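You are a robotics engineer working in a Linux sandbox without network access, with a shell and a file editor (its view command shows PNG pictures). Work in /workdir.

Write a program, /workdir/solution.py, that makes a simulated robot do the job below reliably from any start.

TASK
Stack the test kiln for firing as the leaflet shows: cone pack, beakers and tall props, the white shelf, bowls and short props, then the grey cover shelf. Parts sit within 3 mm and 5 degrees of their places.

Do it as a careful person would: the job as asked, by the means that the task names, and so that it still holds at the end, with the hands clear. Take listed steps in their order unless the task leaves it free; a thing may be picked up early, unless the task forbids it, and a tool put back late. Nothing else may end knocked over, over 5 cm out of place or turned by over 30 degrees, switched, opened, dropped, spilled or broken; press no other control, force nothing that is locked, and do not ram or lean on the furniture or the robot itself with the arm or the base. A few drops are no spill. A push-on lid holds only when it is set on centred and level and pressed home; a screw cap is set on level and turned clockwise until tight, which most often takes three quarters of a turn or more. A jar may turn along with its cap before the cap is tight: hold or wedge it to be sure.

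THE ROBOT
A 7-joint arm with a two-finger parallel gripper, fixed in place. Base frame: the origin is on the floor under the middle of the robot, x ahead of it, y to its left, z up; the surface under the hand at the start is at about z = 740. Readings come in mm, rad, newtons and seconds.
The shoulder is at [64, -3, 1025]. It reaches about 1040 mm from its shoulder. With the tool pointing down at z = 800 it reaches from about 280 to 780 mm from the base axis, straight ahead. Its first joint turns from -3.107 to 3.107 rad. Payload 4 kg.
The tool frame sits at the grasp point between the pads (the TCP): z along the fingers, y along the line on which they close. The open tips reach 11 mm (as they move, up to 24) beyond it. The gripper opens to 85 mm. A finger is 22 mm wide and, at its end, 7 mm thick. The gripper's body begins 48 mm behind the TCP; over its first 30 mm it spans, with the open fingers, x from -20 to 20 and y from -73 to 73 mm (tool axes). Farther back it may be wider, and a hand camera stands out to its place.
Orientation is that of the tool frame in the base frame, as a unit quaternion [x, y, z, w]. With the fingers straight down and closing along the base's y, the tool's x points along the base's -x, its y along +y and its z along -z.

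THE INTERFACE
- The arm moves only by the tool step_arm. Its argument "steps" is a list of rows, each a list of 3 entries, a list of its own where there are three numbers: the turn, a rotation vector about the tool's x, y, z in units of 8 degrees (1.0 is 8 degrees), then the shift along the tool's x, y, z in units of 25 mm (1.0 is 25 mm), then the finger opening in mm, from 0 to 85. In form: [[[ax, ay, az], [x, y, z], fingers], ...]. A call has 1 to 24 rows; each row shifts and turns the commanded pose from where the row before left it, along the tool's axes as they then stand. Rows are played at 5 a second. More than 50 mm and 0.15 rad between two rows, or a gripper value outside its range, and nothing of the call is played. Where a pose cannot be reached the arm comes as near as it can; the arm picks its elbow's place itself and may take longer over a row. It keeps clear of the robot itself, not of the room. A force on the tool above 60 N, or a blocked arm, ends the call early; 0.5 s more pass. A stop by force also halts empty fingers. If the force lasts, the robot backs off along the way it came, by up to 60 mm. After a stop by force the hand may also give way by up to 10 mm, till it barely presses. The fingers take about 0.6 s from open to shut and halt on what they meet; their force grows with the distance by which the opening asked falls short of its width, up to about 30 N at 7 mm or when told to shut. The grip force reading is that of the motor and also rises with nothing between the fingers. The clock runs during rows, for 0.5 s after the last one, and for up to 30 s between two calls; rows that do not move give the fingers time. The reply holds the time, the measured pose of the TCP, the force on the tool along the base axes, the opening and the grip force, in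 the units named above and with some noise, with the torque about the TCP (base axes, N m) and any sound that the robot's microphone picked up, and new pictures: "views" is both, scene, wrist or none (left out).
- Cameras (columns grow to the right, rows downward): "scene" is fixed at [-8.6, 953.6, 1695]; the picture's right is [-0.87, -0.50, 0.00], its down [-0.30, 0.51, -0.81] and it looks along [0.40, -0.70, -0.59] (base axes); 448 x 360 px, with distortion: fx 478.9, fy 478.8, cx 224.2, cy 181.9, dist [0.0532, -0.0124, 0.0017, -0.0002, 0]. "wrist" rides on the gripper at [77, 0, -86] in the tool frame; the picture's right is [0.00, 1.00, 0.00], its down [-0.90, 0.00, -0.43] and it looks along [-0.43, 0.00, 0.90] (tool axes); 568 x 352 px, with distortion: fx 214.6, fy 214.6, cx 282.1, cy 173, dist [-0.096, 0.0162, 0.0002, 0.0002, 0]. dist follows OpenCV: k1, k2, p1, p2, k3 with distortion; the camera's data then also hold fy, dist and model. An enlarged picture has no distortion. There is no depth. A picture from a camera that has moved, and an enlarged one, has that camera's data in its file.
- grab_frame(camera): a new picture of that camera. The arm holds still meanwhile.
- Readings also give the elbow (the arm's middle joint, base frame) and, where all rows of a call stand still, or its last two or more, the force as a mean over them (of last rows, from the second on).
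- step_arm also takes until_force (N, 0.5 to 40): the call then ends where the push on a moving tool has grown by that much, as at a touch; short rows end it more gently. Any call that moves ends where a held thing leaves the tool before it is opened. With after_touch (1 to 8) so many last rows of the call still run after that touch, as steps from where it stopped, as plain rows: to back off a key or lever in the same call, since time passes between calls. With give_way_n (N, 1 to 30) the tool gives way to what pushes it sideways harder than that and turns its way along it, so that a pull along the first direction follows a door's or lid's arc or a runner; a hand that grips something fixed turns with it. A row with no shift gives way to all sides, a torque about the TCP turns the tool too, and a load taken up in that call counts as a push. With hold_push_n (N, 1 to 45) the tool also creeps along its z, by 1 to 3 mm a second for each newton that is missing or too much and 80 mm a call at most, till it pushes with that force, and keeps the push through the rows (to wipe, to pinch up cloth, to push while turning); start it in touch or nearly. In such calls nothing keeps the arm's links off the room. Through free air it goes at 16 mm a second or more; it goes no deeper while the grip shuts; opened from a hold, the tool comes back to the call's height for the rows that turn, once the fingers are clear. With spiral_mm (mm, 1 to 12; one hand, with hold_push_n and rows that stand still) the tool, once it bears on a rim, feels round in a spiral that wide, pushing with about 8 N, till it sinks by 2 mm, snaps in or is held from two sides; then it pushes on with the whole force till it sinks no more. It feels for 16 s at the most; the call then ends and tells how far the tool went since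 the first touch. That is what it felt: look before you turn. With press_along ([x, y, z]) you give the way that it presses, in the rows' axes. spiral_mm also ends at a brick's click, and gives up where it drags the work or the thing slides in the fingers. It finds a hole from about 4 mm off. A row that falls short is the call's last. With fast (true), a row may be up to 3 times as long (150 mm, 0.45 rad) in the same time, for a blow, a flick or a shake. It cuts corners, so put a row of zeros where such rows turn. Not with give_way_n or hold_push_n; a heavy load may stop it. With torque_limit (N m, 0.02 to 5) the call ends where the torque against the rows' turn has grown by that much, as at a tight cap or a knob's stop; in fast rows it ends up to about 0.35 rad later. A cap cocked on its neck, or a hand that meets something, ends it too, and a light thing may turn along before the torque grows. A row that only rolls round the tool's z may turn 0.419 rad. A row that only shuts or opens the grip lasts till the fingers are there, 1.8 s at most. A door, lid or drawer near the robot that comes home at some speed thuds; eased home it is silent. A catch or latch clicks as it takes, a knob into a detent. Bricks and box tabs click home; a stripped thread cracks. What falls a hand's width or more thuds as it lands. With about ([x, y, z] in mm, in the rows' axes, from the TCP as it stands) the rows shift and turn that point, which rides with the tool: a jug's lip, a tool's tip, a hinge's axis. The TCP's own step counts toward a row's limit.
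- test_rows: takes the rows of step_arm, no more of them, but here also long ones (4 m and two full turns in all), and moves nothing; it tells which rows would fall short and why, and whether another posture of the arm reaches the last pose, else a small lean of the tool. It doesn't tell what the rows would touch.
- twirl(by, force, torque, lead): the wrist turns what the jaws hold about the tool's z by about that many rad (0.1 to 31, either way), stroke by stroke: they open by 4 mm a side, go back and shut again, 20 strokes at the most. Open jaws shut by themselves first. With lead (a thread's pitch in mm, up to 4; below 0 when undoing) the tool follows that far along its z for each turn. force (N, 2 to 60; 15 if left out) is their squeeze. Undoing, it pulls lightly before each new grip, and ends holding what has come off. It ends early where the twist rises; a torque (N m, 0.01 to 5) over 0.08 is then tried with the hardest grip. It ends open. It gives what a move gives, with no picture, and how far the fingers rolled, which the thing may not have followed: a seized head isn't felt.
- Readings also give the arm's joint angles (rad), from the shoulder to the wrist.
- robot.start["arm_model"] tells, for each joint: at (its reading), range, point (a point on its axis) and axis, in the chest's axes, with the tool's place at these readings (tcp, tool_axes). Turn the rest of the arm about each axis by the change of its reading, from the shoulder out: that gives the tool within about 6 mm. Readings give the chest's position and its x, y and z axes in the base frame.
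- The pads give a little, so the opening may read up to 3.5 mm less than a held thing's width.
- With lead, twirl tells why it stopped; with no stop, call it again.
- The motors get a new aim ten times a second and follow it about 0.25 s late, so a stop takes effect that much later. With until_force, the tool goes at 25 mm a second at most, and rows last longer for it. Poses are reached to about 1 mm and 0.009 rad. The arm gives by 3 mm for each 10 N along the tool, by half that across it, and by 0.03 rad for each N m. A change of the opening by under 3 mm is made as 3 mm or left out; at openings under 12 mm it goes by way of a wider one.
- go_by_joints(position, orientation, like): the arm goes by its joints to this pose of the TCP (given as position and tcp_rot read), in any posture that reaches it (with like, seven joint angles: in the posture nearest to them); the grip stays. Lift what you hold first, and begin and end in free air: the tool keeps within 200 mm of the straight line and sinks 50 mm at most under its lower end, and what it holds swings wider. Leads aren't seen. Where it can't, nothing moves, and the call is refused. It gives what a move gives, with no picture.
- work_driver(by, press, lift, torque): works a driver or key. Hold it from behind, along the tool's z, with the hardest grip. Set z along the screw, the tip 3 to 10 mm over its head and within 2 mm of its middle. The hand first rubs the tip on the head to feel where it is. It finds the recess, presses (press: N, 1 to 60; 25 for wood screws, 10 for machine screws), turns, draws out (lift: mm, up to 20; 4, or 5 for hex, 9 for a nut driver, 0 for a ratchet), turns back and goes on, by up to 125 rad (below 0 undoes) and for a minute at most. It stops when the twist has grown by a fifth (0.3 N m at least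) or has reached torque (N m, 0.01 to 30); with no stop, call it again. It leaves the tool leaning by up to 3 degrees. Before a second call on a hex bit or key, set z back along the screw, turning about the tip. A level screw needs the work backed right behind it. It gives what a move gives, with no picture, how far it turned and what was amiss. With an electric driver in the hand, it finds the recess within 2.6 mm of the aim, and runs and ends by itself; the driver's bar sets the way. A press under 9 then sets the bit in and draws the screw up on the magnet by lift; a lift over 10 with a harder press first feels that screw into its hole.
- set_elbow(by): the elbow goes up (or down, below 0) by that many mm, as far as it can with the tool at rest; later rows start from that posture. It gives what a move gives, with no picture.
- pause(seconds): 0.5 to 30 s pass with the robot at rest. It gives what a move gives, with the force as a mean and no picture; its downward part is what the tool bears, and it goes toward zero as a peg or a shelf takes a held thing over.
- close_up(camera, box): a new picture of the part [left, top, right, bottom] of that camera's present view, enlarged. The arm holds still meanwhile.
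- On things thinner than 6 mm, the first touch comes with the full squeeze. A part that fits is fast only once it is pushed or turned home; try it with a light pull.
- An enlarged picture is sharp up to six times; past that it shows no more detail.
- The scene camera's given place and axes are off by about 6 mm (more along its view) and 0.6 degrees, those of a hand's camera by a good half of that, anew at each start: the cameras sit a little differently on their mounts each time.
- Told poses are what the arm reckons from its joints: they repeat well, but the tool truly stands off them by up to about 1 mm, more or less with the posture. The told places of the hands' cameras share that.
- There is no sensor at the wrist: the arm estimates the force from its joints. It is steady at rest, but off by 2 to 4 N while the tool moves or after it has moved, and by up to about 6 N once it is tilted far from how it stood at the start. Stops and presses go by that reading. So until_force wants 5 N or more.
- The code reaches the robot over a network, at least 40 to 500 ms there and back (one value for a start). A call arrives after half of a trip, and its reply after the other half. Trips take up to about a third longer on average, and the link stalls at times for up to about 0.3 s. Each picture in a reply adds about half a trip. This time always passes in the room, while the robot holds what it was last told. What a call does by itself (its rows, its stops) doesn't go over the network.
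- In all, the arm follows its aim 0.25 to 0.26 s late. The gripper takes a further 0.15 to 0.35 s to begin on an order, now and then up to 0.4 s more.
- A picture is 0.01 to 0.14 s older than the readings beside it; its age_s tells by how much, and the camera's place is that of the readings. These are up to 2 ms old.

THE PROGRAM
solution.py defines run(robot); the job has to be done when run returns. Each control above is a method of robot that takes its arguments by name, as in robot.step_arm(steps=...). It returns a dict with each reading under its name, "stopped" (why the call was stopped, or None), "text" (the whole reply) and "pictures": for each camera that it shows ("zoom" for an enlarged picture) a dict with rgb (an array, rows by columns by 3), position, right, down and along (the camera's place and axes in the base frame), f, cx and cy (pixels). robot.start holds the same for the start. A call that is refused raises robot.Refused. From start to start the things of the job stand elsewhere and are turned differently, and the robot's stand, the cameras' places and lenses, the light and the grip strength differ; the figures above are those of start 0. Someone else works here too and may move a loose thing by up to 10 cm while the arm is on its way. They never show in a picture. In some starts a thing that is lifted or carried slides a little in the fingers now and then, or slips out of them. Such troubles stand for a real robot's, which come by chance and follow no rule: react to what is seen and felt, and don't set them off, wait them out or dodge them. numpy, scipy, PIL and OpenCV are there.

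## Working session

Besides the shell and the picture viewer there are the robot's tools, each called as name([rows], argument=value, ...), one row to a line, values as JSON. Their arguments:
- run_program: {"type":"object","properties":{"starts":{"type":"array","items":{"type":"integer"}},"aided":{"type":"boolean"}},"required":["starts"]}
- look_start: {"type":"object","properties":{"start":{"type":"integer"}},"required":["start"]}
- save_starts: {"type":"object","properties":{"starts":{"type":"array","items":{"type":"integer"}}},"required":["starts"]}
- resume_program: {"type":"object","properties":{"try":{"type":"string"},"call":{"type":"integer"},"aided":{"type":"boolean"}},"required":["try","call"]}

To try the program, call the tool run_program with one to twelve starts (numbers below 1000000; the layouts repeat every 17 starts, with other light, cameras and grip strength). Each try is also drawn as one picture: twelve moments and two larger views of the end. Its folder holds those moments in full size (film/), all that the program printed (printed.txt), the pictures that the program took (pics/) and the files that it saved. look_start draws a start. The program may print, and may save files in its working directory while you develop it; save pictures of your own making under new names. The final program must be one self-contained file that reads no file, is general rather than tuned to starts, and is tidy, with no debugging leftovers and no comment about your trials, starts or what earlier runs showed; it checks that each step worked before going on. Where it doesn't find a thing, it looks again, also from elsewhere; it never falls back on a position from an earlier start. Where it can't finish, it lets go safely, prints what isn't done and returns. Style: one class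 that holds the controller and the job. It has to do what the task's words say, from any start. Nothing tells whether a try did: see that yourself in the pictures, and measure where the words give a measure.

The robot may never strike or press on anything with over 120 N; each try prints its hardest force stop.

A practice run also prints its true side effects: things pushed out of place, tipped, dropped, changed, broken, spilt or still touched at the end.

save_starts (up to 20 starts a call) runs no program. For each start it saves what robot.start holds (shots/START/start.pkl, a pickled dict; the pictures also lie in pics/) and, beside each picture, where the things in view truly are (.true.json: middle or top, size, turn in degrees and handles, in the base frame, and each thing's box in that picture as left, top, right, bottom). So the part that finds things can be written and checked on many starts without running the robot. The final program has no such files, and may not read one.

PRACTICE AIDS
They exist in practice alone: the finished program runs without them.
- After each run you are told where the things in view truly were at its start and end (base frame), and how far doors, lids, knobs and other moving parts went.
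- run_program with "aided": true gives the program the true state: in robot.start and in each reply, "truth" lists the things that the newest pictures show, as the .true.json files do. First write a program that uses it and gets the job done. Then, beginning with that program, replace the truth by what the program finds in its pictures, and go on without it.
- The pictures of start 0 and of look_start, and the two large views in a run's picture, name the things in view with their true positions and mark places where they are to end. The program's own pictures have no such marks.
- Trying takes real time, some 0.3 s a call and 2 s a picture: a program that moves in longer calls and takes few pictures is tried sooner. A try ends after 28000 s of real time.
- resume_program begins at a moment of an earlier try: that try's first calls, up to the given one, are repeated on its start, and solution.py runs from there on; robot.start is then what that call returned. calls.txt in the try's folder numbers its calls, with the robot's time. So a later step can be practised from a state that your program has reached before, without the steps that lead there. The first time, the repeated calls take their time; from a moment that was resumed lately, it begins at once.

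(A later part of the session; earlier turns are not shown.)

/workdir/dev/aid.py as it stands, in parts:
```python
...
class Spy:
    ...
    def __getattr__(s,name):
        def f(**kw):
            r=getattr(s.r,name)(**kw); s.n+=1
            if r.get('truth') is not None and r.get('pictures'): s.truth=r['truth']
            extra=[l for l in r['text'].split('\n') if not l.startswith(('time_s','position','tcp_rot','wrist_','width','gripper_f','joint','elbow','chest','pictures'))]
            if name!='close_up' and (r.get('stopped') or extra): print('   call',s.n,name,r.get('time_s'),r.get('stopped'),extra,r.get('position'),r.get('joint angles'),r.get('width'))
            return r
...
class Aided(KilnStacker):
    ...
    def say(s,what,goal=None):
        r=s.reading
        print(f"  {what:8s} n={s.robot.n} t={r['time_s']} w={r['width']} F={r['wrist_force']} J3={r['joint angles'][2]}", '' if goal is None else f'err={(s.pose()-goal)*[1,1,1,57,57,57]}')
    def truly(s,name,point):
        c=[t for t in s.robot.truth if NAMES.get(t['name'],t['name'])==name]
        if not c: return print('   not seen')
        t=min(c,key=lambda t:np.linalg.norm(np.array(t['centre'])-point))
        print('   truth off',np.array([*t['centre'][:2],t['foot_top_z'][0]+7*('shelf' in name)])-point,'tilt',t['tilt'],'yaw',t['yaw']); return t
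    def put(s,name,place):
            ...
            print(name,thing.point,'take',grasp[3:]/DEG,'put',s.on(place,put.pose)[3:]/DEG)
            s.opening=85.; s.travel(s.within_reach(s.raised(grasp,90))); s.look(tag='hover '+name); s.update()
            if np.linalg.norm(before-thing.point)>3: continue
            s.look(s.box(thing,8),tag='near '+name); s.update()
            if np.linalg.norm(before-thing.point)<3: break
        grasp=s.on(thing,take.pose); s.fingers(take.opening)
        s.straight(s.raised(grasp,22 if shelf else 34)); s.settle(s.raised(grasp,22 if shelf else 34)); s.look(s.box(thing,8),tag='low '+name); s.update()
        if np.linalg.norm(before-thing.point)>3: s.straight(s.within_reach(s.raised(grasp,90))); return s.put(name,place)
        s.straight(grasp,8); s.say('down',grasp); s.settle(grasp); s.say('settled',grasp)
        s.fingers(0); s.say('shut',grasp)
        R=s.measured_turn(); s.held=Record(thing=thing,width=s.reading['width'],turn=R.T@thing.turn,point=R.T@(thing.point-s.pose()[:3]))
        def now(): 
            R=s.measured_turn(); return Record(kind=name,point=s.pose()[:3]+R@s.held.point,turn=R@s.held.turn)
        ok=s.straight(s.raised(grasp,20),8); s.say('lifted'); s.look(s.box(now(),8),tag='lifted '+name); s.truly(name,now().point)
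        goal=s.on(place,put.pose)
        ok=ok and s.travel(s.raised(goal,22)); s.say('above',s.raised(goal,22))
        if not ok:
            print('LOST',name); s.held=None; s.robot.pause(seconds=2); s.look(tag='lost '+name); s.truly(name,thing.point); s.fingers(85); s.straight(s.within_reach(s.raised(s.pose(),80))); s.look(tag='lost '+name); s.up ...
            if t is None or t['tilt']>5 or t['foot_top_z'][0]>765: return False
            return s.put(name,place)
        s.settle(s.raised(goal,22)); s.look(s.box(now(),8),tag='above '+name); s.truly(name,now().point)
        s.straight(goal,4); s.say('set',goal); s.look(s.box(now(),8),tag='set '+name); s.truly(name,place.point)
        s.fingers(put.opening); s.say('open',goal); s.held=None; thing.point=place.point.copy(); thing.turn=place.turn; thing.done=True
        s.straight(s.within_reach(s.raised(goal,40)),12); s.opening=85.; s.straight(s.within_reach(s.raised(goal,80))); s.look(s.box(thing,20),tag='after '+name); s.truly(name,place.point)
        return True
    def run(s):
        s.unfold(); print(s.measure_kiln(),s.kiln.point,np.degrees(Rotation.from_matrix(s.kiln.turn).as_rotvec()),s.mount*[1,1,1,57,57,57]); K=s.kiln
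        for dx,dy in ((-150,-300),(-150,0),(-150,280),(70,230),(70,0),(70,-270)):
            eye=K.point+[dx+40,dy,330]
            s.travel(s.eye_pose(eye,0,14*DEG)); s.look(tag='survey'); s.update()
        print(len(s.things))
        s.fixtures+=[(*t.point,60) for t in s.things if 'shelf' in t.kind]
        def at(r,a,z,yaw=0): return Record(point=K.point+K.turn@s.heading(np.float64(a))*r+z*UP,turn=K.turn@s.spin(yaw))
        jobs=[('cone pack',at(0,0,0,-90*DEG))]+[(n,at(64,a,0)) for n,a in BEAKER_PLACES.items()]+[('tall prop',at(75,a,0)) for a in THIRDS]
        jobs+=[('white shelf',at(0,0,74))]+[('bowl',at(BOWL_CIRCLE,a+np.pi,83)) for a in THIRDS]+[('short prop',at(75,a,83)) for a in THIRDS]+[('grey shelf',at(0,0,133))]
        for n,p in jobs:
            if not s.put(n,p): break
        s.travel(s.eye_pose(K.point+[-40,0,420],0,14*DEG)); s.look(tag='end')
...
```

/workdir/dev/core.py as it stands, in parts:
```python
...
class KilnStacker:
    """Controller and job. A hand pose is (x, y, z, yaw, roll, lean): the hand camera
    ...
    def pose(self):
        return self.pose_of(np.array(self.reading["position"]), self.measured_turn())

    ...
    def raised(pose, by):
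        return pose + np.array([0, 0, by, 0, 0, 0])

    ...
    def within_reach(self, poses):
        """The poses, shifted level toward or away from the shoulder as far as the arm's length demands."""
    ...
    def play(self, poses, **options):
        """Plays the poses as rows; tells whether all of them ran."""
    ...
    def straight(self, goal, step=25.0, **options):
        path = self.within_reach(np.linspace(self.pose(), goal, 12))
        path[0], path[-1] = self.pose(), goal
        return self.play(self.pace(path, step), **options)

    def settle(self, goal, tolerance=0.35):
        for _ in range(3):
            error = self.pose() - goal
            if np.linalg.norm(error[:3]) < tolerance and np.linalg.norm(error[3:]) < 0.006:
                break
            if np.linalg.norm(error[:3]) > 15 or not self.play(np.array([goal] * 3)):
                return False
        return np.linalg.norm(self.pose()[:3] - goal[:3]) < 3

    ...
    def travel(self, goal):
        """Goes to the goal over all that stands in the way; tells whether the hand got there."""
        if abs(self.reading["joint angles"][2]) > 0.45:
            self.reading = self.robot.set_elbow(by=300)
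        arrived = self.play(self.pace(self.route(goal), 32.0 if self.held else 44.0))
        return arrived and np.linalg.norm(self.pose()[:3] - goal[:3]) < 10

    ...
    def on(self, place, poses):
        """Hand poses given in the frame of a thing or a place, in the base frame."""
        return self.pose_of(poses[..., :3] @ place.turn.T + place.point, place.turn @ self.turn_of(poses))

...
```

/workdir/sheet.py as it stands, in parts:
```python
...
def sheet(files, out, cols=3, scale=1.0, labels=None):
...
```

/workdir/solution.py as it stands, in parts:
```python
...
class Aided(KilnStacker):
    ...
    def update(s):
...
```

run_program(starts=[0], aided=true)

```text
start 0: the program ran to its end; ended at 305 s after 231 calls; force stops 0; side effects: none; picture: runs/006_start0/film.png
truly, at the start (base frame, mm): tall kiln prop middle [477.0, 63.0, 777.0], turned -116.0 degrees; tall kiln prop middle [389.0, 96.0, 777.0], turned 32.0 degrees; tall kiln prop middle [556.0, 294.0, 777.0], turned 29.0 degrees; short kiln prop middle [460.0, -246.0, 765.0], turned 52.0 degrees; short kiln prop middle [565.0, -323.0, 765.0], turned 157.0 degrees; short kiln prop middle [795.0, -144.0, 765.0], turned -11.0 degrees; white kiln shelf middle [761.0, 224.0, 774.0], turned -95.0 degrees; grey cover shelf middle [765.0, -345.0, 771.0], turned -90.0 degrees; blue beaker middle [380.0, 188.0, 769.0], turned -5.0 degrees; small pink bowl middle [534.0, -239.0, 756.0], turned 86.0 degrees; green beaker middle [436.0, -103.0, 769.0], turned 58.0 degrees; small pink bowl middle [417.0, -435.0, 756.0], turned 83.0 degrees; yellow beaker middle [618.0, 171.0, 769.0], turned 167.0 degrees; small pink bowl middle [535.0, -467.0, 756.0], turned -162.0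 degrees; cone pack middle [381.0, -277.0, 763.0], turned 100.0 degrees
truly, at the end (base frame, mm): tall kiln prop middle [603.0, -14.0, 837.0], turned -109.0 degrees; tall kiln prop middle [602.0, -145.0, 837.0], turned 1.0 degrees; tall kiln prop middle [715.0, -80.0, 837.0], turned -1.0 degrees; short kiln prop middle [460.0, -246.0, 765.0], turned 52.0 degrees; short kiln prop middle [565.0, -323.0, 765.0], turned 157.0 degrees; short kiln prop middle [795.0, -144.0, 765.0], turned -11.0 degrees; white kiln shelf middle [761.0, 224.0, 774.0], turned -95.0 degrees; grey cover shelf middle [765.0, -345.0, 771.0], turned -90.0 degrees; blue beaker middle [575.0, -79.0, 829.0], turned -48.0 degrees; small pink bowl middle [534.0, -239.0, 756.0], turned 86.0 degrees; green beaker middle [670.0, -135.0, 829.0], turned 50.0 degrees; small pink bowl middle [417.0, -435.0, 756.0], turned 83.0 degrees; yellow beaker middle [671.0, -24.0, 829.0], turned -179.0 degrees; small pink bowl middle [535.0, -467.0, 756.0], turned -162.0 degrees; cone pack middle [639.0, -80.0, 823.0], turned -90.0 degrees
, 809.6] [0.408, 0.485, 0.168, 2.176, -0.161, 0.494, 0.093] 41.9
  settled  n=215 t=284.1 w=41.9 F=[-2.7, 0.8, 1.7] J3=0.168 err=[-0.2  -0.1  -0.43  0.05 -0.1  -0.13]
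   call 216 step_arm 285.6 None ['mean force: [-2.69, 0.72, 1.8]'] [388.8, 95.9, 809.7] [0.41, 0.485, 0.169, 2.176, -0.161, 0.494, 0.091] 25.9
  shut     n=216 t=285.6 w=25.9 F=[-2.7, 0.6, 1.9] J3=0.169 err=[-0.2  -0.1  -0.33  0.05 -0.21 -0.14]
   call 217 step_arm 287.3 None ['mean force: [-2.13, 1.34, 0.37]'] [389.3, 95.9, 829.9] [0.422, 0.435, 0.185, 2.155, -0.14, 0.564, 0.073] 25.9
  lifted   n=217 t=287.3 w=25.9 F=[-2.2, 1.3, 0.4] J3=0.185 
   truth off [ 0.51 -0.14 -0.2 ] tilt 0 yaw 32.0
   call 219 step_arm 291.8 None ['mean force: [-0.28, 1.14, 0.23]'] [600.6, -145.6, 891.9] [-0.058, 0.737, 0.393, 1.323, -0.295, 1.136, 0.129] 25.9
  above    n=219 t=291.8 w=25.9 F=[-0.1, 1.3, 0.8] J3=0.393 err=[-0.93 -1.04 -0.14 -0.18  0.36  0.05]
   call 220 step_arm 292.9 None ['mean force: [-2.32, 0.72, 0.5]'] [601.0, -144.2, 892.2] [-0.051, 0.74, 0.396, 1.314, -0.29, 1.147, 0.12] 25.9
   call 221 step_arm 294.1 None ['mean force: [-1.09, 0.74, 0.54]'] [601.7, -145.0, 892.3] [-0.047, 0.738, 0.396, 1.319, -0.284, 1.136, 0.126] 25.9
   call 222 step_arm 295.2 None ['mean force: [-0.54, 0.68, 1.41]'] [601.1, -144.1, 891.8] [-0.051, 0.74, 0.394, 1.314, -0.29, 1.147, 0.12] 25.9
   truth off [-0.46 -0.23 -0.1 ] tilt 0 yaw 0.0
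   call 224 step_arm 297.6 None ['mean force: [-1.8, -0.29, 2.13]'] [601.9, -145.3, 869.8] [-0.052, 0.763, 0.386, 1.349, -0.295, 1.082, 0.134] 25.9
  set      n=224 t=297.6 w=25.9 F=[-1.7, 0.0, 2.7] J3=0.386 err=[ 0.37 -0.74 -0.24  0.27 -0.19  0.26]
   truth off [ 0.47 -0.44 -0.01] tilt 0 yaw 1.0
   call 226 step_arm 299.5 None ['mean force: [-1.19, 0.69, 3.21]'] [602.2, -144.8, 869.9] [-0.052, 0.763, 0.386, 1.347, -0.295, 1.082, 0.134] 41.9
  open     n=226 t=299.5 w=41.9 F=[-0.9, 0.9, 3.4] J3=0.386 err=[ 0.67 -0.24 -0.14  0.27 -0.19  0.26]
   call 227 step_arm 301.4 None ['mean force: [-0.91, 1.19, 0.25]'] [601.6, -144.8, 910.3] [-0.042, 0.724, 0.419, 1.286, -0.297, 1.192, 0.124] 41.9
   call 228 step_arm 303.0 None ['mean force: [-0.32, 0.05, -0.42]'] [601.2, -144.2, 949.9] [-0.044, 0.688, 0.426, 1.22, -0.279, 1.293, 0.106] 85.1
   truth off [ 0.47 -0.44 -0.01] tilt 0 yaw 1.0
NO GRIP white shelf [761. 224. 770.]
   call 230 step_arm 305.2 None ['mean force: [-0.68, 0.14, 0.35]'] [543.2, -79.2, 1116.9] [0.073, 0.243, 0.358, 1.391, -0.152, 1.283, 0.29] 85.1
real 227.88330006599426
```

```bash
cd /workdir; grep -v "mean force" runs/006_start0/printed.txt | cut -c1-150 | head -60; grep -A12 "^yellow" runs/006_start0/printed.txt | cut -c1-150
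```

```text
   call 13 set_elbow 23.2 None ['out of reach, approached as far as the arm can: row 1'] [632.1, -63.1, 943.2] [0.185, 0.752, 0.461, 1.136, -0.171, 1.
   call 18 set_elbow 32.4 None ['out of reach, approached as far as the arm can: row 1'] [629.0, -81.2, 943.2] [-0.38, 0.756, -0.347, 1.126, 0.108, 1.
True [639.   -79.58 800.01] [0.   0.   0.03] [ 0.94 -3.1   0.35 -0.12 -0.34  0.13]
15
cone pack [ 381. -277.  740.] take [-80.   0.  -0.] put [90.03  0.   -0.  ]
  down     n=42 t=66.1 w=35.5 F=[-0.3, 0.1, 3.6] J3=0.187 err=[ 0.2  -0.1   0.26  0.23  0.26 -0.22]
  settled  n=45 t=69.6 w=35.5 F=[-0.3, 0.8, 0.3] J3=0.187 err=[-0.6  -0.7   0.36  0.23  0.26 -0.22]
  shut     n=46 t=71.2 w=19.8 F=[0.1, 0.8, 0.2] J3=0.188 err=[-0.5  -0.7   0.36  0.23  0.34 -0.13]
  lifted   n=47 t=72.9 w=19.8 F=[-0.4, 1.9, -1.6] J3=0.213 
   truth off [-0.12  0.13  0.31] tilt 0 yaw 100.0
  above    n=50 t=80.4 w=19.8 F=[-2.3, 2.0, 1.3] J3=-0.485 err=[-0.9  -0.42  0.55 -0.19 -0.08  0.08]
   truth off [ 0.98 -0.01  0.3 ] tilt 0 yaw -90.0
  set      n=55 t=86.3 w=19.8 F=[0.2, 0.1, 1.9] J3=-0.475 err=[ 0.2   0.08  0.35 -0.19  0.    0.16]
   truth off [ 0.   -0.42 -0.01] tilt 0 yaw -90.0
  open     n=57 t=87.9 w=35.8 F=[0.1, 0.1, 1.8] J3=-0.475 err=[ 0.2   0.08  0.35 -0.19  0.    0.16]
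   truth off [ 0.   -0.42 -0.01] tilt 0 yaw -90.0
blue beaker [380. 188. 740.] take [35.  0. -0.] put [-9.97  0.   -0.  ]
   call 61 set_elbow 93.2 None ['out of reach, approached as far as the arm can: row 1'] [639.1, -79.6, 906.9] [-0.183, 0.768, -0.087, 1.171, 0.063, 1
  down     n=71 t=105.2 w=62.1 F=[-0.8, -0.8, 1.2] J3=0.082 err=[ 0.1   0.3  -0.34  0.17  0.11  0.03]
  settled  n=74 t=108.7 w=62.1 F=[0.9, 1.7, 1.2] J3=0.093 err=[ 0.    0.2  -0.34  0.17 -0.43 -0.14]
  shut     n=75 t=110.2 w=44.2 F=[1.0, 1.5, 1.2] J3=0.093 err=[ 0.    0.2  -0.24  0.17 -0.43 -0.14]
  lifted   n=76 t=112.0 w=44.2 F=[-2.2, -0.4, -1.0] J3=0.089 
   truth off [-0.04 -0.54  0.3 ] tilt 0 yaw -4.0
  above    n=78 t=116.0 w=44.2 F=[-0.7, 0.6, 0.6] J3=0.342 err=[-1.   -1.48 -0.64 -0.13  0.13  0.22]
   truth off [-0.18  0.27  0.5 ] tilt 0 yaw -49.0
  set      n=82 t=121.0 w=44.2 F=[-1.4, -0.2, 0.1] J3=0.328 err=[ 0.3   0.22  0.16  0.21  0.09 -0.24]
   truth off [ 0.    0.62 -0.01] tilt 0 yaw -49.0
  open     n=84 t=122.7 w=62.7 F=[-0.5, -0.4, 0.6] J3=0.33 err=[ 0.4   0.42  0.56  0.21  0.22 -0.13]
   truth off [ 0.    0.62 -0.01] tilt 0 yaw -48.0
yellow beaker [618. 171. 740.] take [17.  0. -0.] put [10.03  0.   -0.  ]
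   MOVED yellow beaker [618. 171. 740.] -> [604. 230. 740.] 0
yellow beaker [604. 230. 740.] take [-3.  0. -0.] put [10.03  0.   -0.  ]
  down     n=107 t=148.5 w=62.4 F=[-1.3, -1.9, 1.3] J3=0.279 err=[-0.2   0.6   0.36 -0.21 -0.   -0.11]
  settled  n=110 t=151.9 w=62.4 F=[-1.3, 0.8, -0.5] J3=0.278 err=[ 0.2  -0.6  -0.44 -0.21  0.35  0.33]
  shut     n=111 t=153.7 w=44.8 F=[-2.2, 0.8, 0.4] J3=0.278 err=[-0.3  -0.7  -0.24 -0.09  0.24  0.34]
  lifted   n=112 t=155.4 w=44.8 F=[-1.7, 0.1, -1.3] J3=0.284 
   truth off [ 0.73 -0.4  -0.3 ] tilt 1 yaw 168.0
  above    n=114 t=158.8 w=44.8 F=[-0.1, 2.0, 0.0] J3=0.243 err=[ 0.23  0.94  0.56  0.18 -0.36  0.2 ]
   truth off [ 0.74 -0.47 -0.4 ] tilt 1 yaw -179.0
  set      n=119 t=164.7 w=44.8 F=[-2.5, 1.6, 1.1] J3=0.232 err=[-0.07 -0.36  0.36  0.18  0.    0.  ]
   truth off [ 0.03  0.14 -0.01] tilt 1 yaw -179.0
  open     n=121 t=166.3 w=62.4 F=[-1.5, 1.4, 0.3] J3=0.234 err=[-0.07 -0.36  0.46 -0.39  0.    0.  ]
   truth off [ 0.03  0.14 -0.01] tilt 0 yaw -179.0
green beaker [ 436. -103.  740.] take [-12.   0.  -0.] put [-19.97   0.    -0.  ]
  down     n=134 t=181.4 w=62.4 F=[0.4, 2.4, 1.3] J3=0.265 err=[-0.3   0.2   0.86  0.07  0.33 -0.15]
  settled  n=137 t=184.8 w=62.4 F=[-0.9, 0.1, 0.1] J3=0.272 err=[ 0.3   0.2  -0.34  0.07 -0.05 -0.45]
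  shut     n=138 t=186.8 w=43.5 F=[-1.4, 1.2, 3.3] J3=0.272 err=[ 0.    0.    0.86  0.07 -0.05 -0.45]
  lifted   n=139 t=188.5 w=43.5 F=[-0.8, 0.1, -1.0] J3=0.312 
   truth off [ 0.06  0.21 -0.6 ] tilt 0 yaw 58.0
  above    n=141 t=192.6 w=43.5 F=[-2.3, -0.2, 0.2] J3=0.386 err=[ 0.07 -0.31  0.86 -0.2   0.06  0.34]
   truth off [-0.76  0.34 -0.1 ] tilt 1 yaw 50.0
  set      n=145 t=197.3 w=43.5 F=[-1.6, 1.0, 4.2] J3=0.375 err=[-0.43  0.19  0.56  0.16 -0.06 -0.34]
   truth off [-1.03 -0.01 -0.01] tilt 0 yaw 50.0
  open     n=147 t=198.9 w=62.4 F=[-0.9, 0.5, -0.2] J3=0.375 err=[-0.43  0.19 -0.24  0.16 -0.04 -0.22]
   truth off [-1.03 -0.01 -0.01] tilt 0 yaw 50.0
tall prop [556. 294. 740.] take [29.  0. -0.] put [ 0.03  0.   -0.  ]
  down     n=158 t=212.9 w=41.6 F=[-0.8, 1.1, 1.9] J3=0.173 err=[ 0.3   0.9   0.47 -0.18  0.33  0.09]
  settled  n=161 t=216.4 w=41.9 F=[-0.3, 0.0, -0.4] J3=0.176 err=[ 0.7   0.2   0.27  0.32 -0.14  0.08]
  shut     n=162 t=218.1 w=25.0 F=[-0.4, 0.0, -0.4] J3=0.176 err=[ 0.8   0.2   0.37  0.32 -0.14  0.08]
  lifted   n=163 t=219.9 w=25.0 F=[-1.2, 0.4, -0.9] J3=0.175 
yellow beaker [618. 171. 740.] take [17.  0. -0.] put [10.03  0.   -0.  ]
   call 88 step_arm 128.6 None ['mean force: [-0.9, 0.52, 0.03]'] [618.3, 171.3, 884.0] [0.4, 0.791, 0.215, 1.206, -0.171, 1.168, 0.113] 85.1
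   call 91 step_arm 130.5 None ['mean force: [-0.96, 0.79, -0.04]'] [618.2, 171.2, 884.0] [0.4, 0.791, 0.215, 1.206, -0.171, 1.168, 0.113] 62.4
   call 92 step_arm 132.3 None ['mean force: [-0.41, 0.09, 2.16]'] [618.7, 170.7, 827.8] [0.398, 0.852, 0.201, 1.279, -0.176, 1.025, 0.127] 62.4
   call 93 step_arm 133.4 None ['mean force: [0.48, -1.05, 1.13]'] [617.5, 171.1, 828.0] [0.4, 0.848, 0.202, 1.286, -0.178, 1.021, 0.119] 62.4
   call 94 step_arm 134.6 None ['mean force: [-0.4, 0.33, 1.46]'] [618.2, 171.2, 827.0] [0.4, 0.855, 0.201, 1.276, -0.175, 1.03, 0.122] 62.4
   call 95 step_arm 135.7 None ['mean force: [-1.07, 0.56, 0.13]'] [618.3, 171.2, 828.5] [0.4, 0.853, 0.201, 1.276, -0.175, 1.031, 0.122] 62.4
   MOVED yellow beaker [618. 171. 740.] -> [604. 230. 740.] 0
   call 97 step_arm 137.6 None ['mean force: [-1.04, 0.09, -0.51]'] [616.8, 170.6, 884.0] [0.401, 0.782, 0.209, 1.225, -0.159, 1.15, 0.103] 62.4
yellow beaker [604. 230. 740.] take [-3.  0. -0.] put [10.03  0.   -0.  ]
   call 98 step_arm 139.4 None ['mean force: [-1.36, 0.45, 0.61]'] [604.2, 229.8, 883.2] [0.55, 0.808, 0.309, 1.187, -0.241, 1.18, -0.286] 85.1
   call 101 step_arm 141.1 None ['mean force: [-0.99, 0.89, 0.68]'] [604.2, 229.7, 883.4] [0.55, 0.808, 0.309, 1.187, -0.241, 1.18, -0.286] 62.4
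   call 102 step_arm 142.8 None ['mean force: [-0.97, 0.8, -0.25]'] [604.5, 230.5, 827.8] [0.545, 0.874, 0.293, 1.244, -0.258, 1.059, -0.281] 62.4
   call 103 step_arm 143.9 None ['mean force: [-0.56, 0.81, 0.45]'] [603.4, 230.2, 828.1] [0.545, 0.873, 0.293, 1.25, -0.258, 1.056, -0.279] 62.4
   call 104 step_arm 145.1 None ['mean force: [-1.62, -0.06, -0.52]'] [604.6, 229.6, 827.6] [0.541, 0.869, 0.29, 1.258, -0.258, 1.042, -0.269] 62.4
   call 105 step_arm 146.2 None ['mean force: [-0.65, 0.4, 0.71]'] [603.6, 229.7, 828.0] [0.543, 0.873, 0.29, 1.25, -0.255, 1.056, -0.272] 62.4
   call 107 step_arm 148.5 None ['mean force: [-1.37, -1.67, 1.41]'] [603.8, 230.6, 794.2] [0.539, 0.92, 0.279, 1.272, -0.267, 0.988, -0.272] 62.4
  down     n=107 t=148.5 w=62.4 F=[-1.3, -1.9, 1.3] J3=0.279 err=[-0.2   0.6   0.36 -0.21 -0.   -0.11]
   call 108 step_arm 149.6 None ['mean force: [-0.29, -0.21, 1.78]'] [604.4, 229.7, 793.4] [0.538, 0.922, 0.279, 1.272, -0.267, 0.986, -0.271] 62.4
   call 109 step_arm 150.8 None ['mean force: [-1.08, -0.32, 0.82]'] [604.0, 230.7, 794.4] [0.539, 0.918, 0.278, 1.272, -0.265, 0.988, -0.265] 62.4
   call 110 step_arm 151.9 None ['mean force: [-1.3, 0.75, 0.04]'] [604.2, 229.4, 793.4] [0.538, 0.915, 0.278, 1.285, -0.269, 0.97, -0.267] 62.4
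  settled  n=110 t=151.9 w=62.4 F=[-1.3, 0.8, -0.5] J3=0.278 err=[ 0.2  -0.6  -0.44 -0.21  0.35  0.33]
```

```bash
cd /workdir; python3 - <<'E'
s=open('dev/core.py').read()
s=s.replace('''    def settle(self, goal, tolerance=0.35):
        for _ in range(3):
            error = self.pose() - goal
            if np.linalg.norm(error[:3]) < tolerance and np.linalg.norm(error[3:]) < 0.006:
                break
            if np.linalg.norm(error[:3]) > 15 or not self.play(np.array([goal] * 3)):
''','''    def settle(self, goal):
        for _ in range(2):
            error = self.pose() - goal
            if np.linalg.norm(error[:3]) < 1.0 and np.linalg.norm(error[3:]) < 0.012:
                break
            if np.linalg.norm(error[:3]) > 15 or not self.play(np.array([goal + error / 3] * 3)):
''').replace('[2]) > 0.45','[2]) > 0.8')
open('dev/core.py','w').write(s)
s=open('dev/aid.py').read()
s=s.replace("        s.fixtures+=[(*t.point,60) for t in s.things if 'shelf' in t.kind]\n","")
s=s.replace("        goal=s.on(place,put.pose)\n","        goal=s.on(place,put.pose)\n        if shelf: s.fixtures.append((*thing.point,60))\n")
s=s.replace("'pictures'))]","'pictures','mean force'))]")
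s=s.replace("s.straight(grasp,8); s.say('down',grasp); s.settle(grasp); s.say('settled',grasp)","s.straight(grasp,8); s.settle(grasp)")
s=s.replace("s.say('shut',grasp)","s.say('shut',grasp) if shelf else 0").replace("s.say('lifted'); ","").replace("s.say('above',s.raised(goal,22))","").replace("s.say('open',goal); ","")
s=s.replace("print('   truth off',","print('   truth off',s.views[-1].tag[:6],")
open('dev/aid.py','w').write(s)
E
cat dev/core.py dev/aid.py > solution.py
```

```text
(no output)
```

run_program(starts=[5], aided=true)

```text
start 5: the program ran to its end; ended at 512 s after 316 calls; force stops 0; side effects: none; picture: runs/007_start5/film.png
truly, at the start (base frame, mm): tall kiln prop middle [550.0, -136.0, 777.0], turned 180.0 degrees; tall kiln prop middle [679.0, 110.0, 777.0], turned 173.0 degrees; tall kiln prop middle [537.0, 102.0, 777.0], turned -40.0 degrees; short kiln prop middle [574.0, -522.0, 765.0], turned 104.0 degrees; short kiln prop middle [836.0, -341.0, 765.0], turned -22.0 degrees; short kiln prop middle [532.0, -679.0, 765.0], turned -142.0 degrees; white kiln shelf middle [765.0, -15.0, 774.0], turned -90.0 degrees; grey cover shelf middle [765.0, -545.0, 771.0], turned -90.0 degrees; blue beaker middle [418.0, -28.0, 769.0], turned 106.0 degrees; small pink bowl middle [520.0, -460.0, 756.0], turned -4.0 degrees; green beaker middle [623.0, 19.0, 769.0], turned -126.0 degrees; small pink bowl middle [477.0, -204.0, 756.0], turned 34.0 degrees; yellow beaker middle [541.0, -57.0, 769.0], turned -85.0 degrees; small pink bowl middle [349.0, -337.0, 756.0], turned 101.0 degrees; cone pack middle [353.0, -477.0, 763.0], turned 109.0 degrees
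truly, at the end (base frame, mm): tall kiln prop middle [602.0, -215.0, 837.0], turned -168.0 degrees; short kiln prop middle [603.0, -346.0, 908.0], turned 118.0 degrees; short kiln prop middle [716.0, -282.0, 908.0], turned 11.0 degrees; short kiln prop middle [603.0, -215.0, 908.0], turned -110.0 degrees; white kiln shelf middle [640.0, -281.0, 878.0], turned -90.0 degrees; grey cover shelf middle [699.0, -511.0, 766.0], turned -97.0 degrees; blue beaker middle [578.0, -281.0, 829.0], turned 79.0 degrees; small pink bowl middle [574.0, -282.0, 899.0], turned 10.0 degrees; green beaker middle [674.0, -337.0, 829.0], turned -160.0 degrees; small pink bowl middle [677.0, -341.0, 899.0], turned -10.0 degrees; yellow beaker middle [674.0, -226.0, 829.0], turned -40.0 degrees; small pink bowl middle [677.0, -222.0, 899.0], turned 129.0 degrees; cone pack middle [642.0, -280.0, 823.0], turned -90.0 degrees
.0
short prop [ 836. -341.  740.] take [-52.   0.  30.] put [-19.99   0.    30.  ]
   truth off lifted [-0.02  0.11 -0.69] tilt 0 yaw -23.0
   truth off above  [-0.35  0.2   0.1 ] tilt 0 yaw 9.0
  set      n=255 t=417.9 w=25.2 F=[1.4, 0.5, 0.7] J3=-0.136 err=[-0.39  0.08  0.07  0.02 -0.26 -0.07]
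   truth off set sh [-0.61 -0.    1.46] tilt 1 yaw 9.0
   truth off after  [-0.61 -1.   -0.54] tilt 0 yaw 11.0
short prop [ 532. -679.  740.] take [-52.   0.  20.] put [-19.99   0.    20.  ]
   truth off lifted [-0.26 -0.46 -0.04] tilt 1 yaw -142.0
   truth off above  [-0.56 -0.2  -0.33] tilt 1 yaw -110.0
  set      n=274 t=448.9 w=25.9 F=[0.4, -0.5, 0.4] J3=-0.141 err=[-0.77  0.09 -0.37 -0.11  0.17  0.1 ]
   truth off set sh [-1.1   1.06 -0.54] tilt 1 yaw -110.0
   truth off after  [-1.1   1.06 -0.54] tilt 0 yaw -110.0
short prop [ 574. -522.  740.] take [-46.   0.   5.] put [-29.99   0.     5.  ]
   truth off lifted [ 0.01 -0.45 -0.1 ] tilt 1 yaw 104.0
   truth off above  [-0.5   0.21  0.4 ] tilt 0 yaw 120.0
  set      n=293 t=478.2 w=25.2 F=[1.5, -1.1, -1.8] J3=-0.091 err=[-0.96 -0.57 -0.13  0.06  0.14 -0.05]
   truth off set sh [-1.12 -0.04  0.46] tilt 0 yaw 119.0
   truth off after  [-1.12 -0.04 -0.54] tilt 0 yaw 118.0
grey shelf [ 765. -545.  770.] take [-60.   0.  30.] put [-59.99   0.    30.  ]
  shut     n=306 t=496.2 w=16.1 F=[1.4, -0.3, -0.3] J3=0.161 err=[ 0.29 -0.04  0.92  0.19  0.25 -0.05]
   truth off lifted [-0.48 -0.19 -1.1 ] tilt 1 yaw -91.0
   call 309 step_arm 500.6 stopped in row 7: the arm was blocked; the commanded pose is now the measured one ['stops so far: 1', 'stopped in row 7: the arm was blocked; the commanded pose is now the measured one'] [713.5, -496.2, 820.1] [-0.539, 1.33, 0.162, 0.3, 0.093, 1.201, -0.501] 16.1
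LOST grey shelf
   call 310 pause 503.3 None ['stops so far: 1'] [715.0, -497.7, 826.0] [-0.539, 1.321, 0.162, 0.307, 0.093, 1.192, -0.501] 16.1
   truth off lost g [-38.  23.  26.] tilt 4 yaw -90.0
   call 312 step_arm 506.1 None ['stops so far: 1'] [714.9, -498.2, 826.5] [-0.541, 1.318, 0.161, 0.314, 0.093, 1.187, -0.499] 85.2
   call 313 step_arm 508.3 None ['stops so far: 1'] [704.8, -491.4, 906.3] [-0.543, 1.218, 0.159, 0.283, 0.091, 1.311, -0.469] 85.2
   MOVED grey shelf [ 765. -545.  770.] -> [ 699. -511.  738.] 15
   truth off lost g [0. 0. 0.] tilt 15 yaw -97.0
   call 315 step_arm 511.9 None ['stops so far: 1'] [548.9, -282.3, 1119.4] [-0.728, 0.476, -0.236, 1.04, -0.017, 1.426, 0.529] 85.2
real 415.6978282928467
```

```bash
cd /workdir; cut -c1-170 runs/007_start5/printed.txt | head -130
```

```text
True [ 641.61 -281.01  800.54] [0.   0.   0.01] [-2.55  1.21  3.68  0.28  0.03  0.01]
15
cone pack [ 353. -477.  740.] take [-161.    0.   -0.] put [ 0.01  0.   -0.  ]
   truth off lifted [-1.21  0.85  0.3 ] tilt 0 yaw 109.0
   truth off above  [0.25 0.81 0.5 ] tilt 0 yaw -90.0
  set      n=45 t=87.7 w=43.9 F=[0.6, 0.1, 0.2] J3=-0.105 err=[-0.11  0.21 -0.08  0.33  0.34  0.  ]
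   truth off set co [-0.61  1.01 -0.54] tilt 0 yaw -90.0
   truth off after  [ 0.39  1.01 -0.54] tilt 0 yaw -90.0
blue beaker [418. -28. 740.] take [-4.  0. -0.] put [-29.99   0.    -0.  ]
   truth off lifted [-0.06  0.9  -0.3 ] tilt 0 yaw 105.0
   truth off above  [ 0.32 -0.17 -0.2 ] tilt 0 yaw 79.0
  set      n=64 t=117.3 w=43.6 F=[-1.1, -0.3, -1.2] J3=0.003 err=[-0.31 -0.08  0.03 -0.03  0.11 -0.03]
   truth off set bl [ 0.39  0.02 -0.54] tilt 0 yaw 79.0
   truth off after  [ 0.39  0.02 -0.54] tilt 0 yaw 79.0
yellow beaker [541. -57. 740.] take [-35.   0.  -0.] put [10.01  0.   -0.  ]
   truth off lifted [ 0.1   0.14 -0.5 ] tilt 1 yaw -85.0
   truth off above  [0.5  0.79 0.2 ] tilt 1 yaw -40.0
  set      n=83 t=145.8 w=45.1 F=[0.1, -0.2, -1.0] J3=-0.175 err=[-0.5   0.08 -0.07  0.2   0.1   0.12]
   truth off set ye [ 0.4   0.58 -0.54] tilt 1 yaw -40.0
   truth off after  [ 0.4  -0.42 -0.54] tilt 0 yaw -40.0
green beaker [623.  19. 740.] take [ 4.  0. -0.] put [-29.99   0.    -0.  ]
   truth off lifted [ 0.2 -0.1 -0.5] tilt 0 yaw -126.0
   truth off above  [ 0.67 -0.18 -0.6 ] tilt 0 yaw -160.0
  set      n=102 t=176.6 w=45.1 F=[-0.5, -0.1, 1.0] J3=-0.014 err=[-0.01 -0.57  0.13  0.08 -0.22  0.06]
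   truth off set gr [ 0.39 -0.57 -0.54] tilt 0 yaw -159.0
   truth off after  [ 0.39 -0.57 -0.54] tilt 0 yaw -160.0
tall prop [679. 110. 740.] take [13.  0.  5.] put [-9.99  0.    5.  ]
   truth off lifted [-0.56  0.31  0.4 ] tilt 0 yaw 173.0
   truth off above  [-0.56  0.44 -0.1 ] tilt 0 yaw 150.0
  set      n=122 t=209.2 w=25.9 F=[0.7, 0.1, 0.6] J3=-0.075 err=[ 0.15 -0.05  0.17 -0.01 -0.11  0.3 ]
   truth off set ta [-0.61 -0.   -0.54] tilt 0 yaw 150.0
   truth off after  [-0.61  1.   -0.54] tilt 0 yaw 150.0
tall prop [ 550. -136.  740.] take [-30.   0.  -0.] put [-19.99   0.    -0.  ]
   truth off lifted [-0.14 -0.44  0.3 ] tilt 0 yaw -180.0
   truth off above  [ 0.44  0.07 -0.4 ] tilt 0 yaw -170.0
  set      n=140 t=235.4 w=25.2 F=[-0.9, 0.6, 0.2] J3=-0.063 err=[-0.2   0.86  0.03  0.18 -0.34  0.06]
   truth off set ta [-1.1   1.06 -0.54] tilt 1 yaw -169.0
   truth off after  [-2.1   1.06 -0.54] tilt 0 yaw -168.0
tall prop [537. 102. 740.] take [10.  0. -0.] put [-29.99   0.    -0.  ]
   truth off lifted [ 0.   0.9 -0.1] tilt 0 yaw -40.0
   truth off above  [ 0.96  0.33 -0.2 ] tilt 1 yaw -79.0
  set      n=160 t=267.3 w=25.9 F=[-2.4, 1.3, 4.3] J3=-0.021 err=[-0.72  0.36  3.53  0.19 -0.08  0.14]
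   truth off set ta [-0.12 -0.04  3.46] tilt 1 yaw -79.0
   truth off after  [-2.12 -0.04 -0.54] tilt 0 yaw -79.0
white shelf [765. -15. 770.] take [0.  0.  2.5] put [0.01 0.   2.5 ]
  shut     n=173 t=286.5 w=16.1 F=[1.7, 1.3, -0.5] J3=-0.058 err=[-0.19  0.2  -0.01 -0.23  0.12  0.13]
   truth off lifted [ 0.32  0.87 -0.51] tilt 0 yaw -90.0
   truth off above  [-0.02  0.84 -0.57] tilt 0 yaw -90.0
  set      n=179 t=297.5 w=16.1 F=[-0.2, -0.5, -4.1] J3=-0.077 err=[ 0.6  -0.3   0.15  0.33 -0.01 -0.09]
   truth off set wh [ 1.39  0.01 -0.54] tilt 0 yaw -90.0
   truth off after  [-1.61  1.01 -0.54] tilt 0 yaw -90.0
bowl [ 520. -460.  740.] take [-44.   0.  -0.] put [-29.99   0.    -0.  ]
   truth off lifted [ 0.81  0.73 -0.6 ] tilt 0 yaw -4.0
   truth off above  [ 0.31  1.16 -0.  ] tilt 0 yaw 10.0
  set      n=197 t=326.3 w=43.9 F=[0.4, 1.1, 0.5] J3=0.0 err=[-0.11 -0.18  0.23  0.08  0.06  0.22]
   truth off set bo [-0.01  0.02 -0.54] tilt 0 yaw 10.0
   truth off after  [-0.01  0.02 -0.54] tilt 0 yaw 10.0
bowl [ 477. -204.  740.] take [14.  0. 10.] put [-29.99   0.    10.  ]
   truth off lifted [-0.36 -0.2  -0.7 ] tilt 0 yaw 34.0
   truth off above  [-0.69 -0.23 -0.62] tilt 0 yaw -10.0
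  set      n=216 t=356.6 w=45.6 F=[1.1, -0.1, 0.1] J3=0.005 err=[-0.13 -0.42 -0.09  0.1  -0.04 -0.37]
   truth off set bo [ 0.09 -0.59 -0.54] tilt 0 yaw -10.0
   truth off after  [ 0.09 -0.59 -0.54] tilt 0 yaw -10.0
bowl [ 349. -337.  740.] take [-49.   0.  -0.] put [-19.99   0.    -0.  ]
   truth off lifted [ 0.47 -0.4  -0.  ] tilt 1 yaw 101.0
   truth off above  [ 0.42 -0.54 -0.3 ] tilt 0 yaw 130.0
  set      n=235 t=387.7 w=44.4 F=[0.6, 0.3, -0.4] J3=-0.044 err=[ 0.1  -0.01  0.53 -0.04 -0.15 -0.2 ]
   truth off set bo [ 0.1  -0.41 -0.54] tilt 1 yaw 130.0
   truth off after  [ 0.1  -0.41 -0.54] tilt 0 yaw 129.0
short prop [ 836. -341.  740.] take [-52.   0.  30.] put [-19.99   0.    30.  ]
   truth off lifted [-0.02  0.11 -0.69] tilt 0 yaw -23.0
   truth off above  [-0.35  0.2   0.1 ] tilt 0 yaw 9.0
  set      n=255 t=417.9 w=25.2 F=[1.4, 0.5, 0.7] J3=-0.136 err=[-0.39  0.08  0.07  0.02 -0.26 -0.07]
   truth off set sh [-0.61 -0.    1.46] tilt 1 yaw 9.0
   truth off after  [-0.61 -1.   -0.54] tilt 0 yaw 11.0
short prop [ 532. -679.  740.] take [-52.   0.  20.] put [-19.99   0.    20.  ]
   truth off lifted [-0.26 -0.46 -0.04] tilt 1 yaw -142.0
   truth off above  [-0.56 -0.2  -0.33] tilt 1 yaw -110.0
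  set      n=274 t=448.9 w=25.9 F=[0.4, -0.5, 0.4] J3=-0.141 err=[-0.77  0.09 -0.37 -0.11  0.17  0.1 ]
   truth off set sh [-1.1   1.06 -0.54] tilt 1 yaw -110.0
   truth off after  [-1.1   1.06 -0.54] tilt 0 yaw -110.0
short prop [ 574. -522.  740.] take [-46.   0.   5.] put [-29.99   0.     5.  ]
   truth off lifted [ 0.01 -0.45 -0.1 ] tilt 1 yaw 104.0
   truth off above  [-0.5   0.21  0.4 ] tilt 0 yaw 120.0
  set      n=293 t=478.2 w=25.2 F=[1.5, -1.1, -1.8] J3=-0.091 err=[-0.96 -0.57 -0.13  0.06  0.14 -0.05]
   truth off set sh [-1.12 -0.04  0.46] tilt 0 yaw 119.0
   truth off after  [-1.12 -0.04 -0.54] tilt 0 yaw 118.0
grey shelf [ 765. -545.  770.] take [-60.   0.  30.] put [-59.99   0.    30.  ]
  shut     n=306 t=496.2 w=16.1 F=[1.4, -0.3, -0.3] J3=0.161 err=[ 0.29 -0.04  0.92  0.19  0.25 -0.05]
   truth off lifted [-0.48 -0.19 -1.1 ] tilt 1 yaw -91.0
   call 309 step_arm 500.6 stopped in row 7: the arm was blocked; the commanded pose is now the measured one ['stops so far: 1', 'stopped in row 7: the arm was blocked; t
LOST grey shelf
   call 310 pause 503.3 None ['stops so far: 1'] [715.0, -497.7, 826.0] [-0.539, 1.321, 0.162, 0.307, 0.093, 1.192, -0.501] 16.1
   truth off lost g [-38.  23.  26.] tilt 4 yaw -90.0
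   call 312 step_arm 506.1 None ['stops so far: 1'] [714.9, -498.2, 826.5] [-0.541, 1.318, 0.161, 0.314, 0.093, 1.187, -0.499] 85.2
   call 313 step_arm 508.3 None ['stops so far: 1'] [704.8, -491.4, 906.3] [-0.543, 1.218, 0.159, 0.283, 0.091, 1.311, -0.469] 85.2
   MOVED grey shelf [ 765. -545.  770.] -> [ 699. -511.  738.] 15
   truth off lost g [0. 0. 0.] tilt 15 yaw -97.0
   call 315 step_arm 511.9 None ['stops so far: 1'] [548.9, -282.3, 1119.4] [-0.728, 0.476, -0.236, 1.04, -0.017, 1.426, 0.529] 85.2
real 415.6978282928467
```

```bash
cd /workdir; cat > dev/lv.py <<'E'
import pickle,sys,cv2,numpy as np
sys.path.insert(0,'/workdir'); from sheet import sheet
def load(run):
    import glob
    return pickle.load(open(glob.glob(f'/workdir/runs/{run}*/log.pkl')[0],'rb'))
def show(views,out='/workdir/v/a.png',cols=3,scale=1.0):
    sheet([v.rgb[...,::-1].astype(np.uint8).copy() for v in views],out,cols,scale,[f'{v.n} {v.tag}' for v in views])
if __name__=='__main__':
    L=load(sys.argv[1]); import re
    V=[v for v in L['views'] if re.search(sys.argv[2],f'{v.n} {v.tag}')]
    show(V,cols=int(sys.argv[3]) if len(sys.argv)>3 else 3,scale=float(sys.argv[4]) if len(sys.argv)>4 else 1); print(len(V))
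E
python3 dev/lv.py 007 'grey|end|above white|set white' 4 0.8; ls runs/007_start5/film; tail -15 runs/007_start5/calls.txt; grep "call 309" runs/007_start5/printed.txt
```

```text
9
00_0s.png
01_30s.png
02_58s.png
03_83s.png
04_106s.png
05_134s.png
06_172s.png
07_218s.png
08_277s.png
09_344s.png
10_428s.png
11_512s.png
302 490.1 s step_arm
303 492.1 s step_arm
304 492.3 s close_up
305 494.4 s step_arm
306 496.2 s step_arm
307 498.1 s step_arm
308 498.4 s close_up
309 500.6 s step_arm
310 503.3 s pause
311 503.6 s close_up
312 506.1 s step_arm
313 508.3 s step_arm
314 508.6 s close_up
315 511.9 s step_arm
316 512.1 s close_up
   call 309 step_arm 500.6 stopped in row 7: the arm was blocked; the commanded pose is now the measured one ['stops so far: 1', 'stopped in row 7: the arm was blocked; the commanded pose is now the measured one'] [713.5, -496.2, 820.1] [-0.539, 1.33, 0.162, 0.3, 0.093, 1.201, -0.501] 16.1
```

View /workdir/v/a.png

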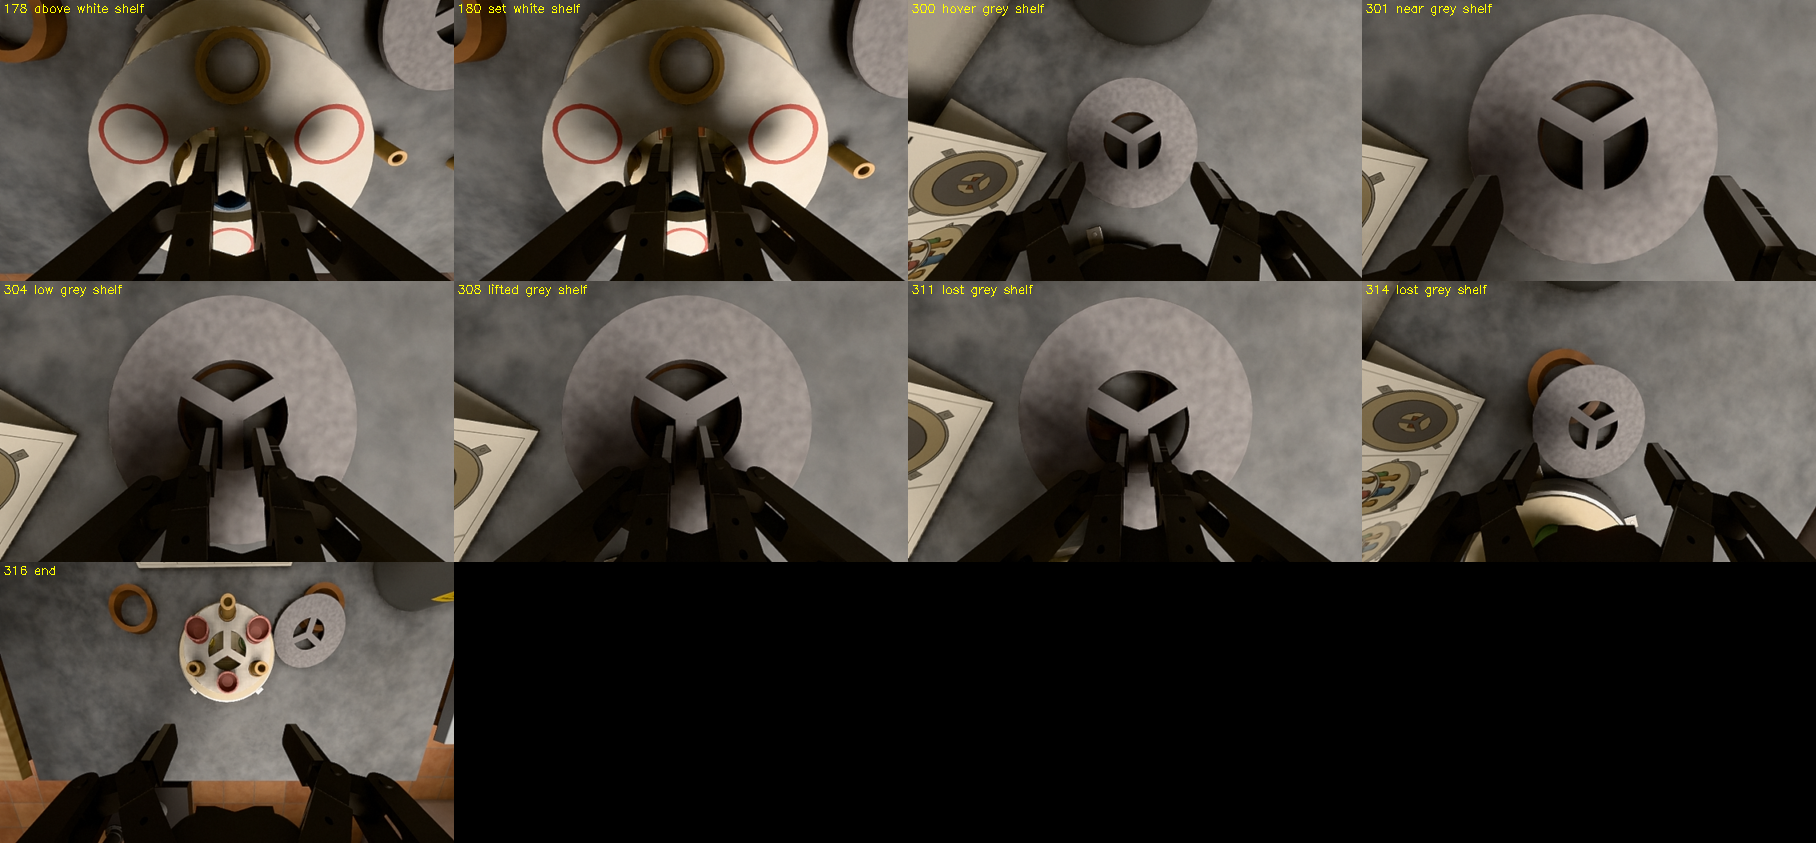

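```bash
cd /workdir; cat > dev/e3.py <<'E'
np.set_printoptions(precision=2,suppress=True,linewidth=200)
def run(robot):
    r=robot.grab_frame(camera='wrist')
    class W:
        def __getattr__(s,n): return getattr(robot,n)
    w=W(); w.start=dict(robot.start); w.start.update(r)
    import pickle
    print(list(w.start))
    if 'arm_model' not in w.start: w.start['arm_model']=ARM
    s=KilnStacker(w); s.opening=0
    def say(g):
        r=s.reading; print(r['time_s'],r['stopped'],(s.pose()-g)*[1,1,1,57,57,57],r['joint angles'],r['wrist_force'],r['wrist_torque'])
    p=s.pose(); print(p)
    for dz,step in ((40,8),(0,8),(60,14),(0,8),(60,20),(0,8),(60,30),(160,14)):
        g=s.within_reach(s.raised(p,dz)); s.straight(g,step); print(dz,step,end=' '); say(g)
E
python3 - <<'E' > dev/arm.py
import pickle; print('ARM=',pickle.load(open('/workdir/shots/5/start.pkl','rb'))['arm_model'])
E
cat dev/core.py dev/arm.py dev/e3.py > solution.py
```

```text
(no output)
```

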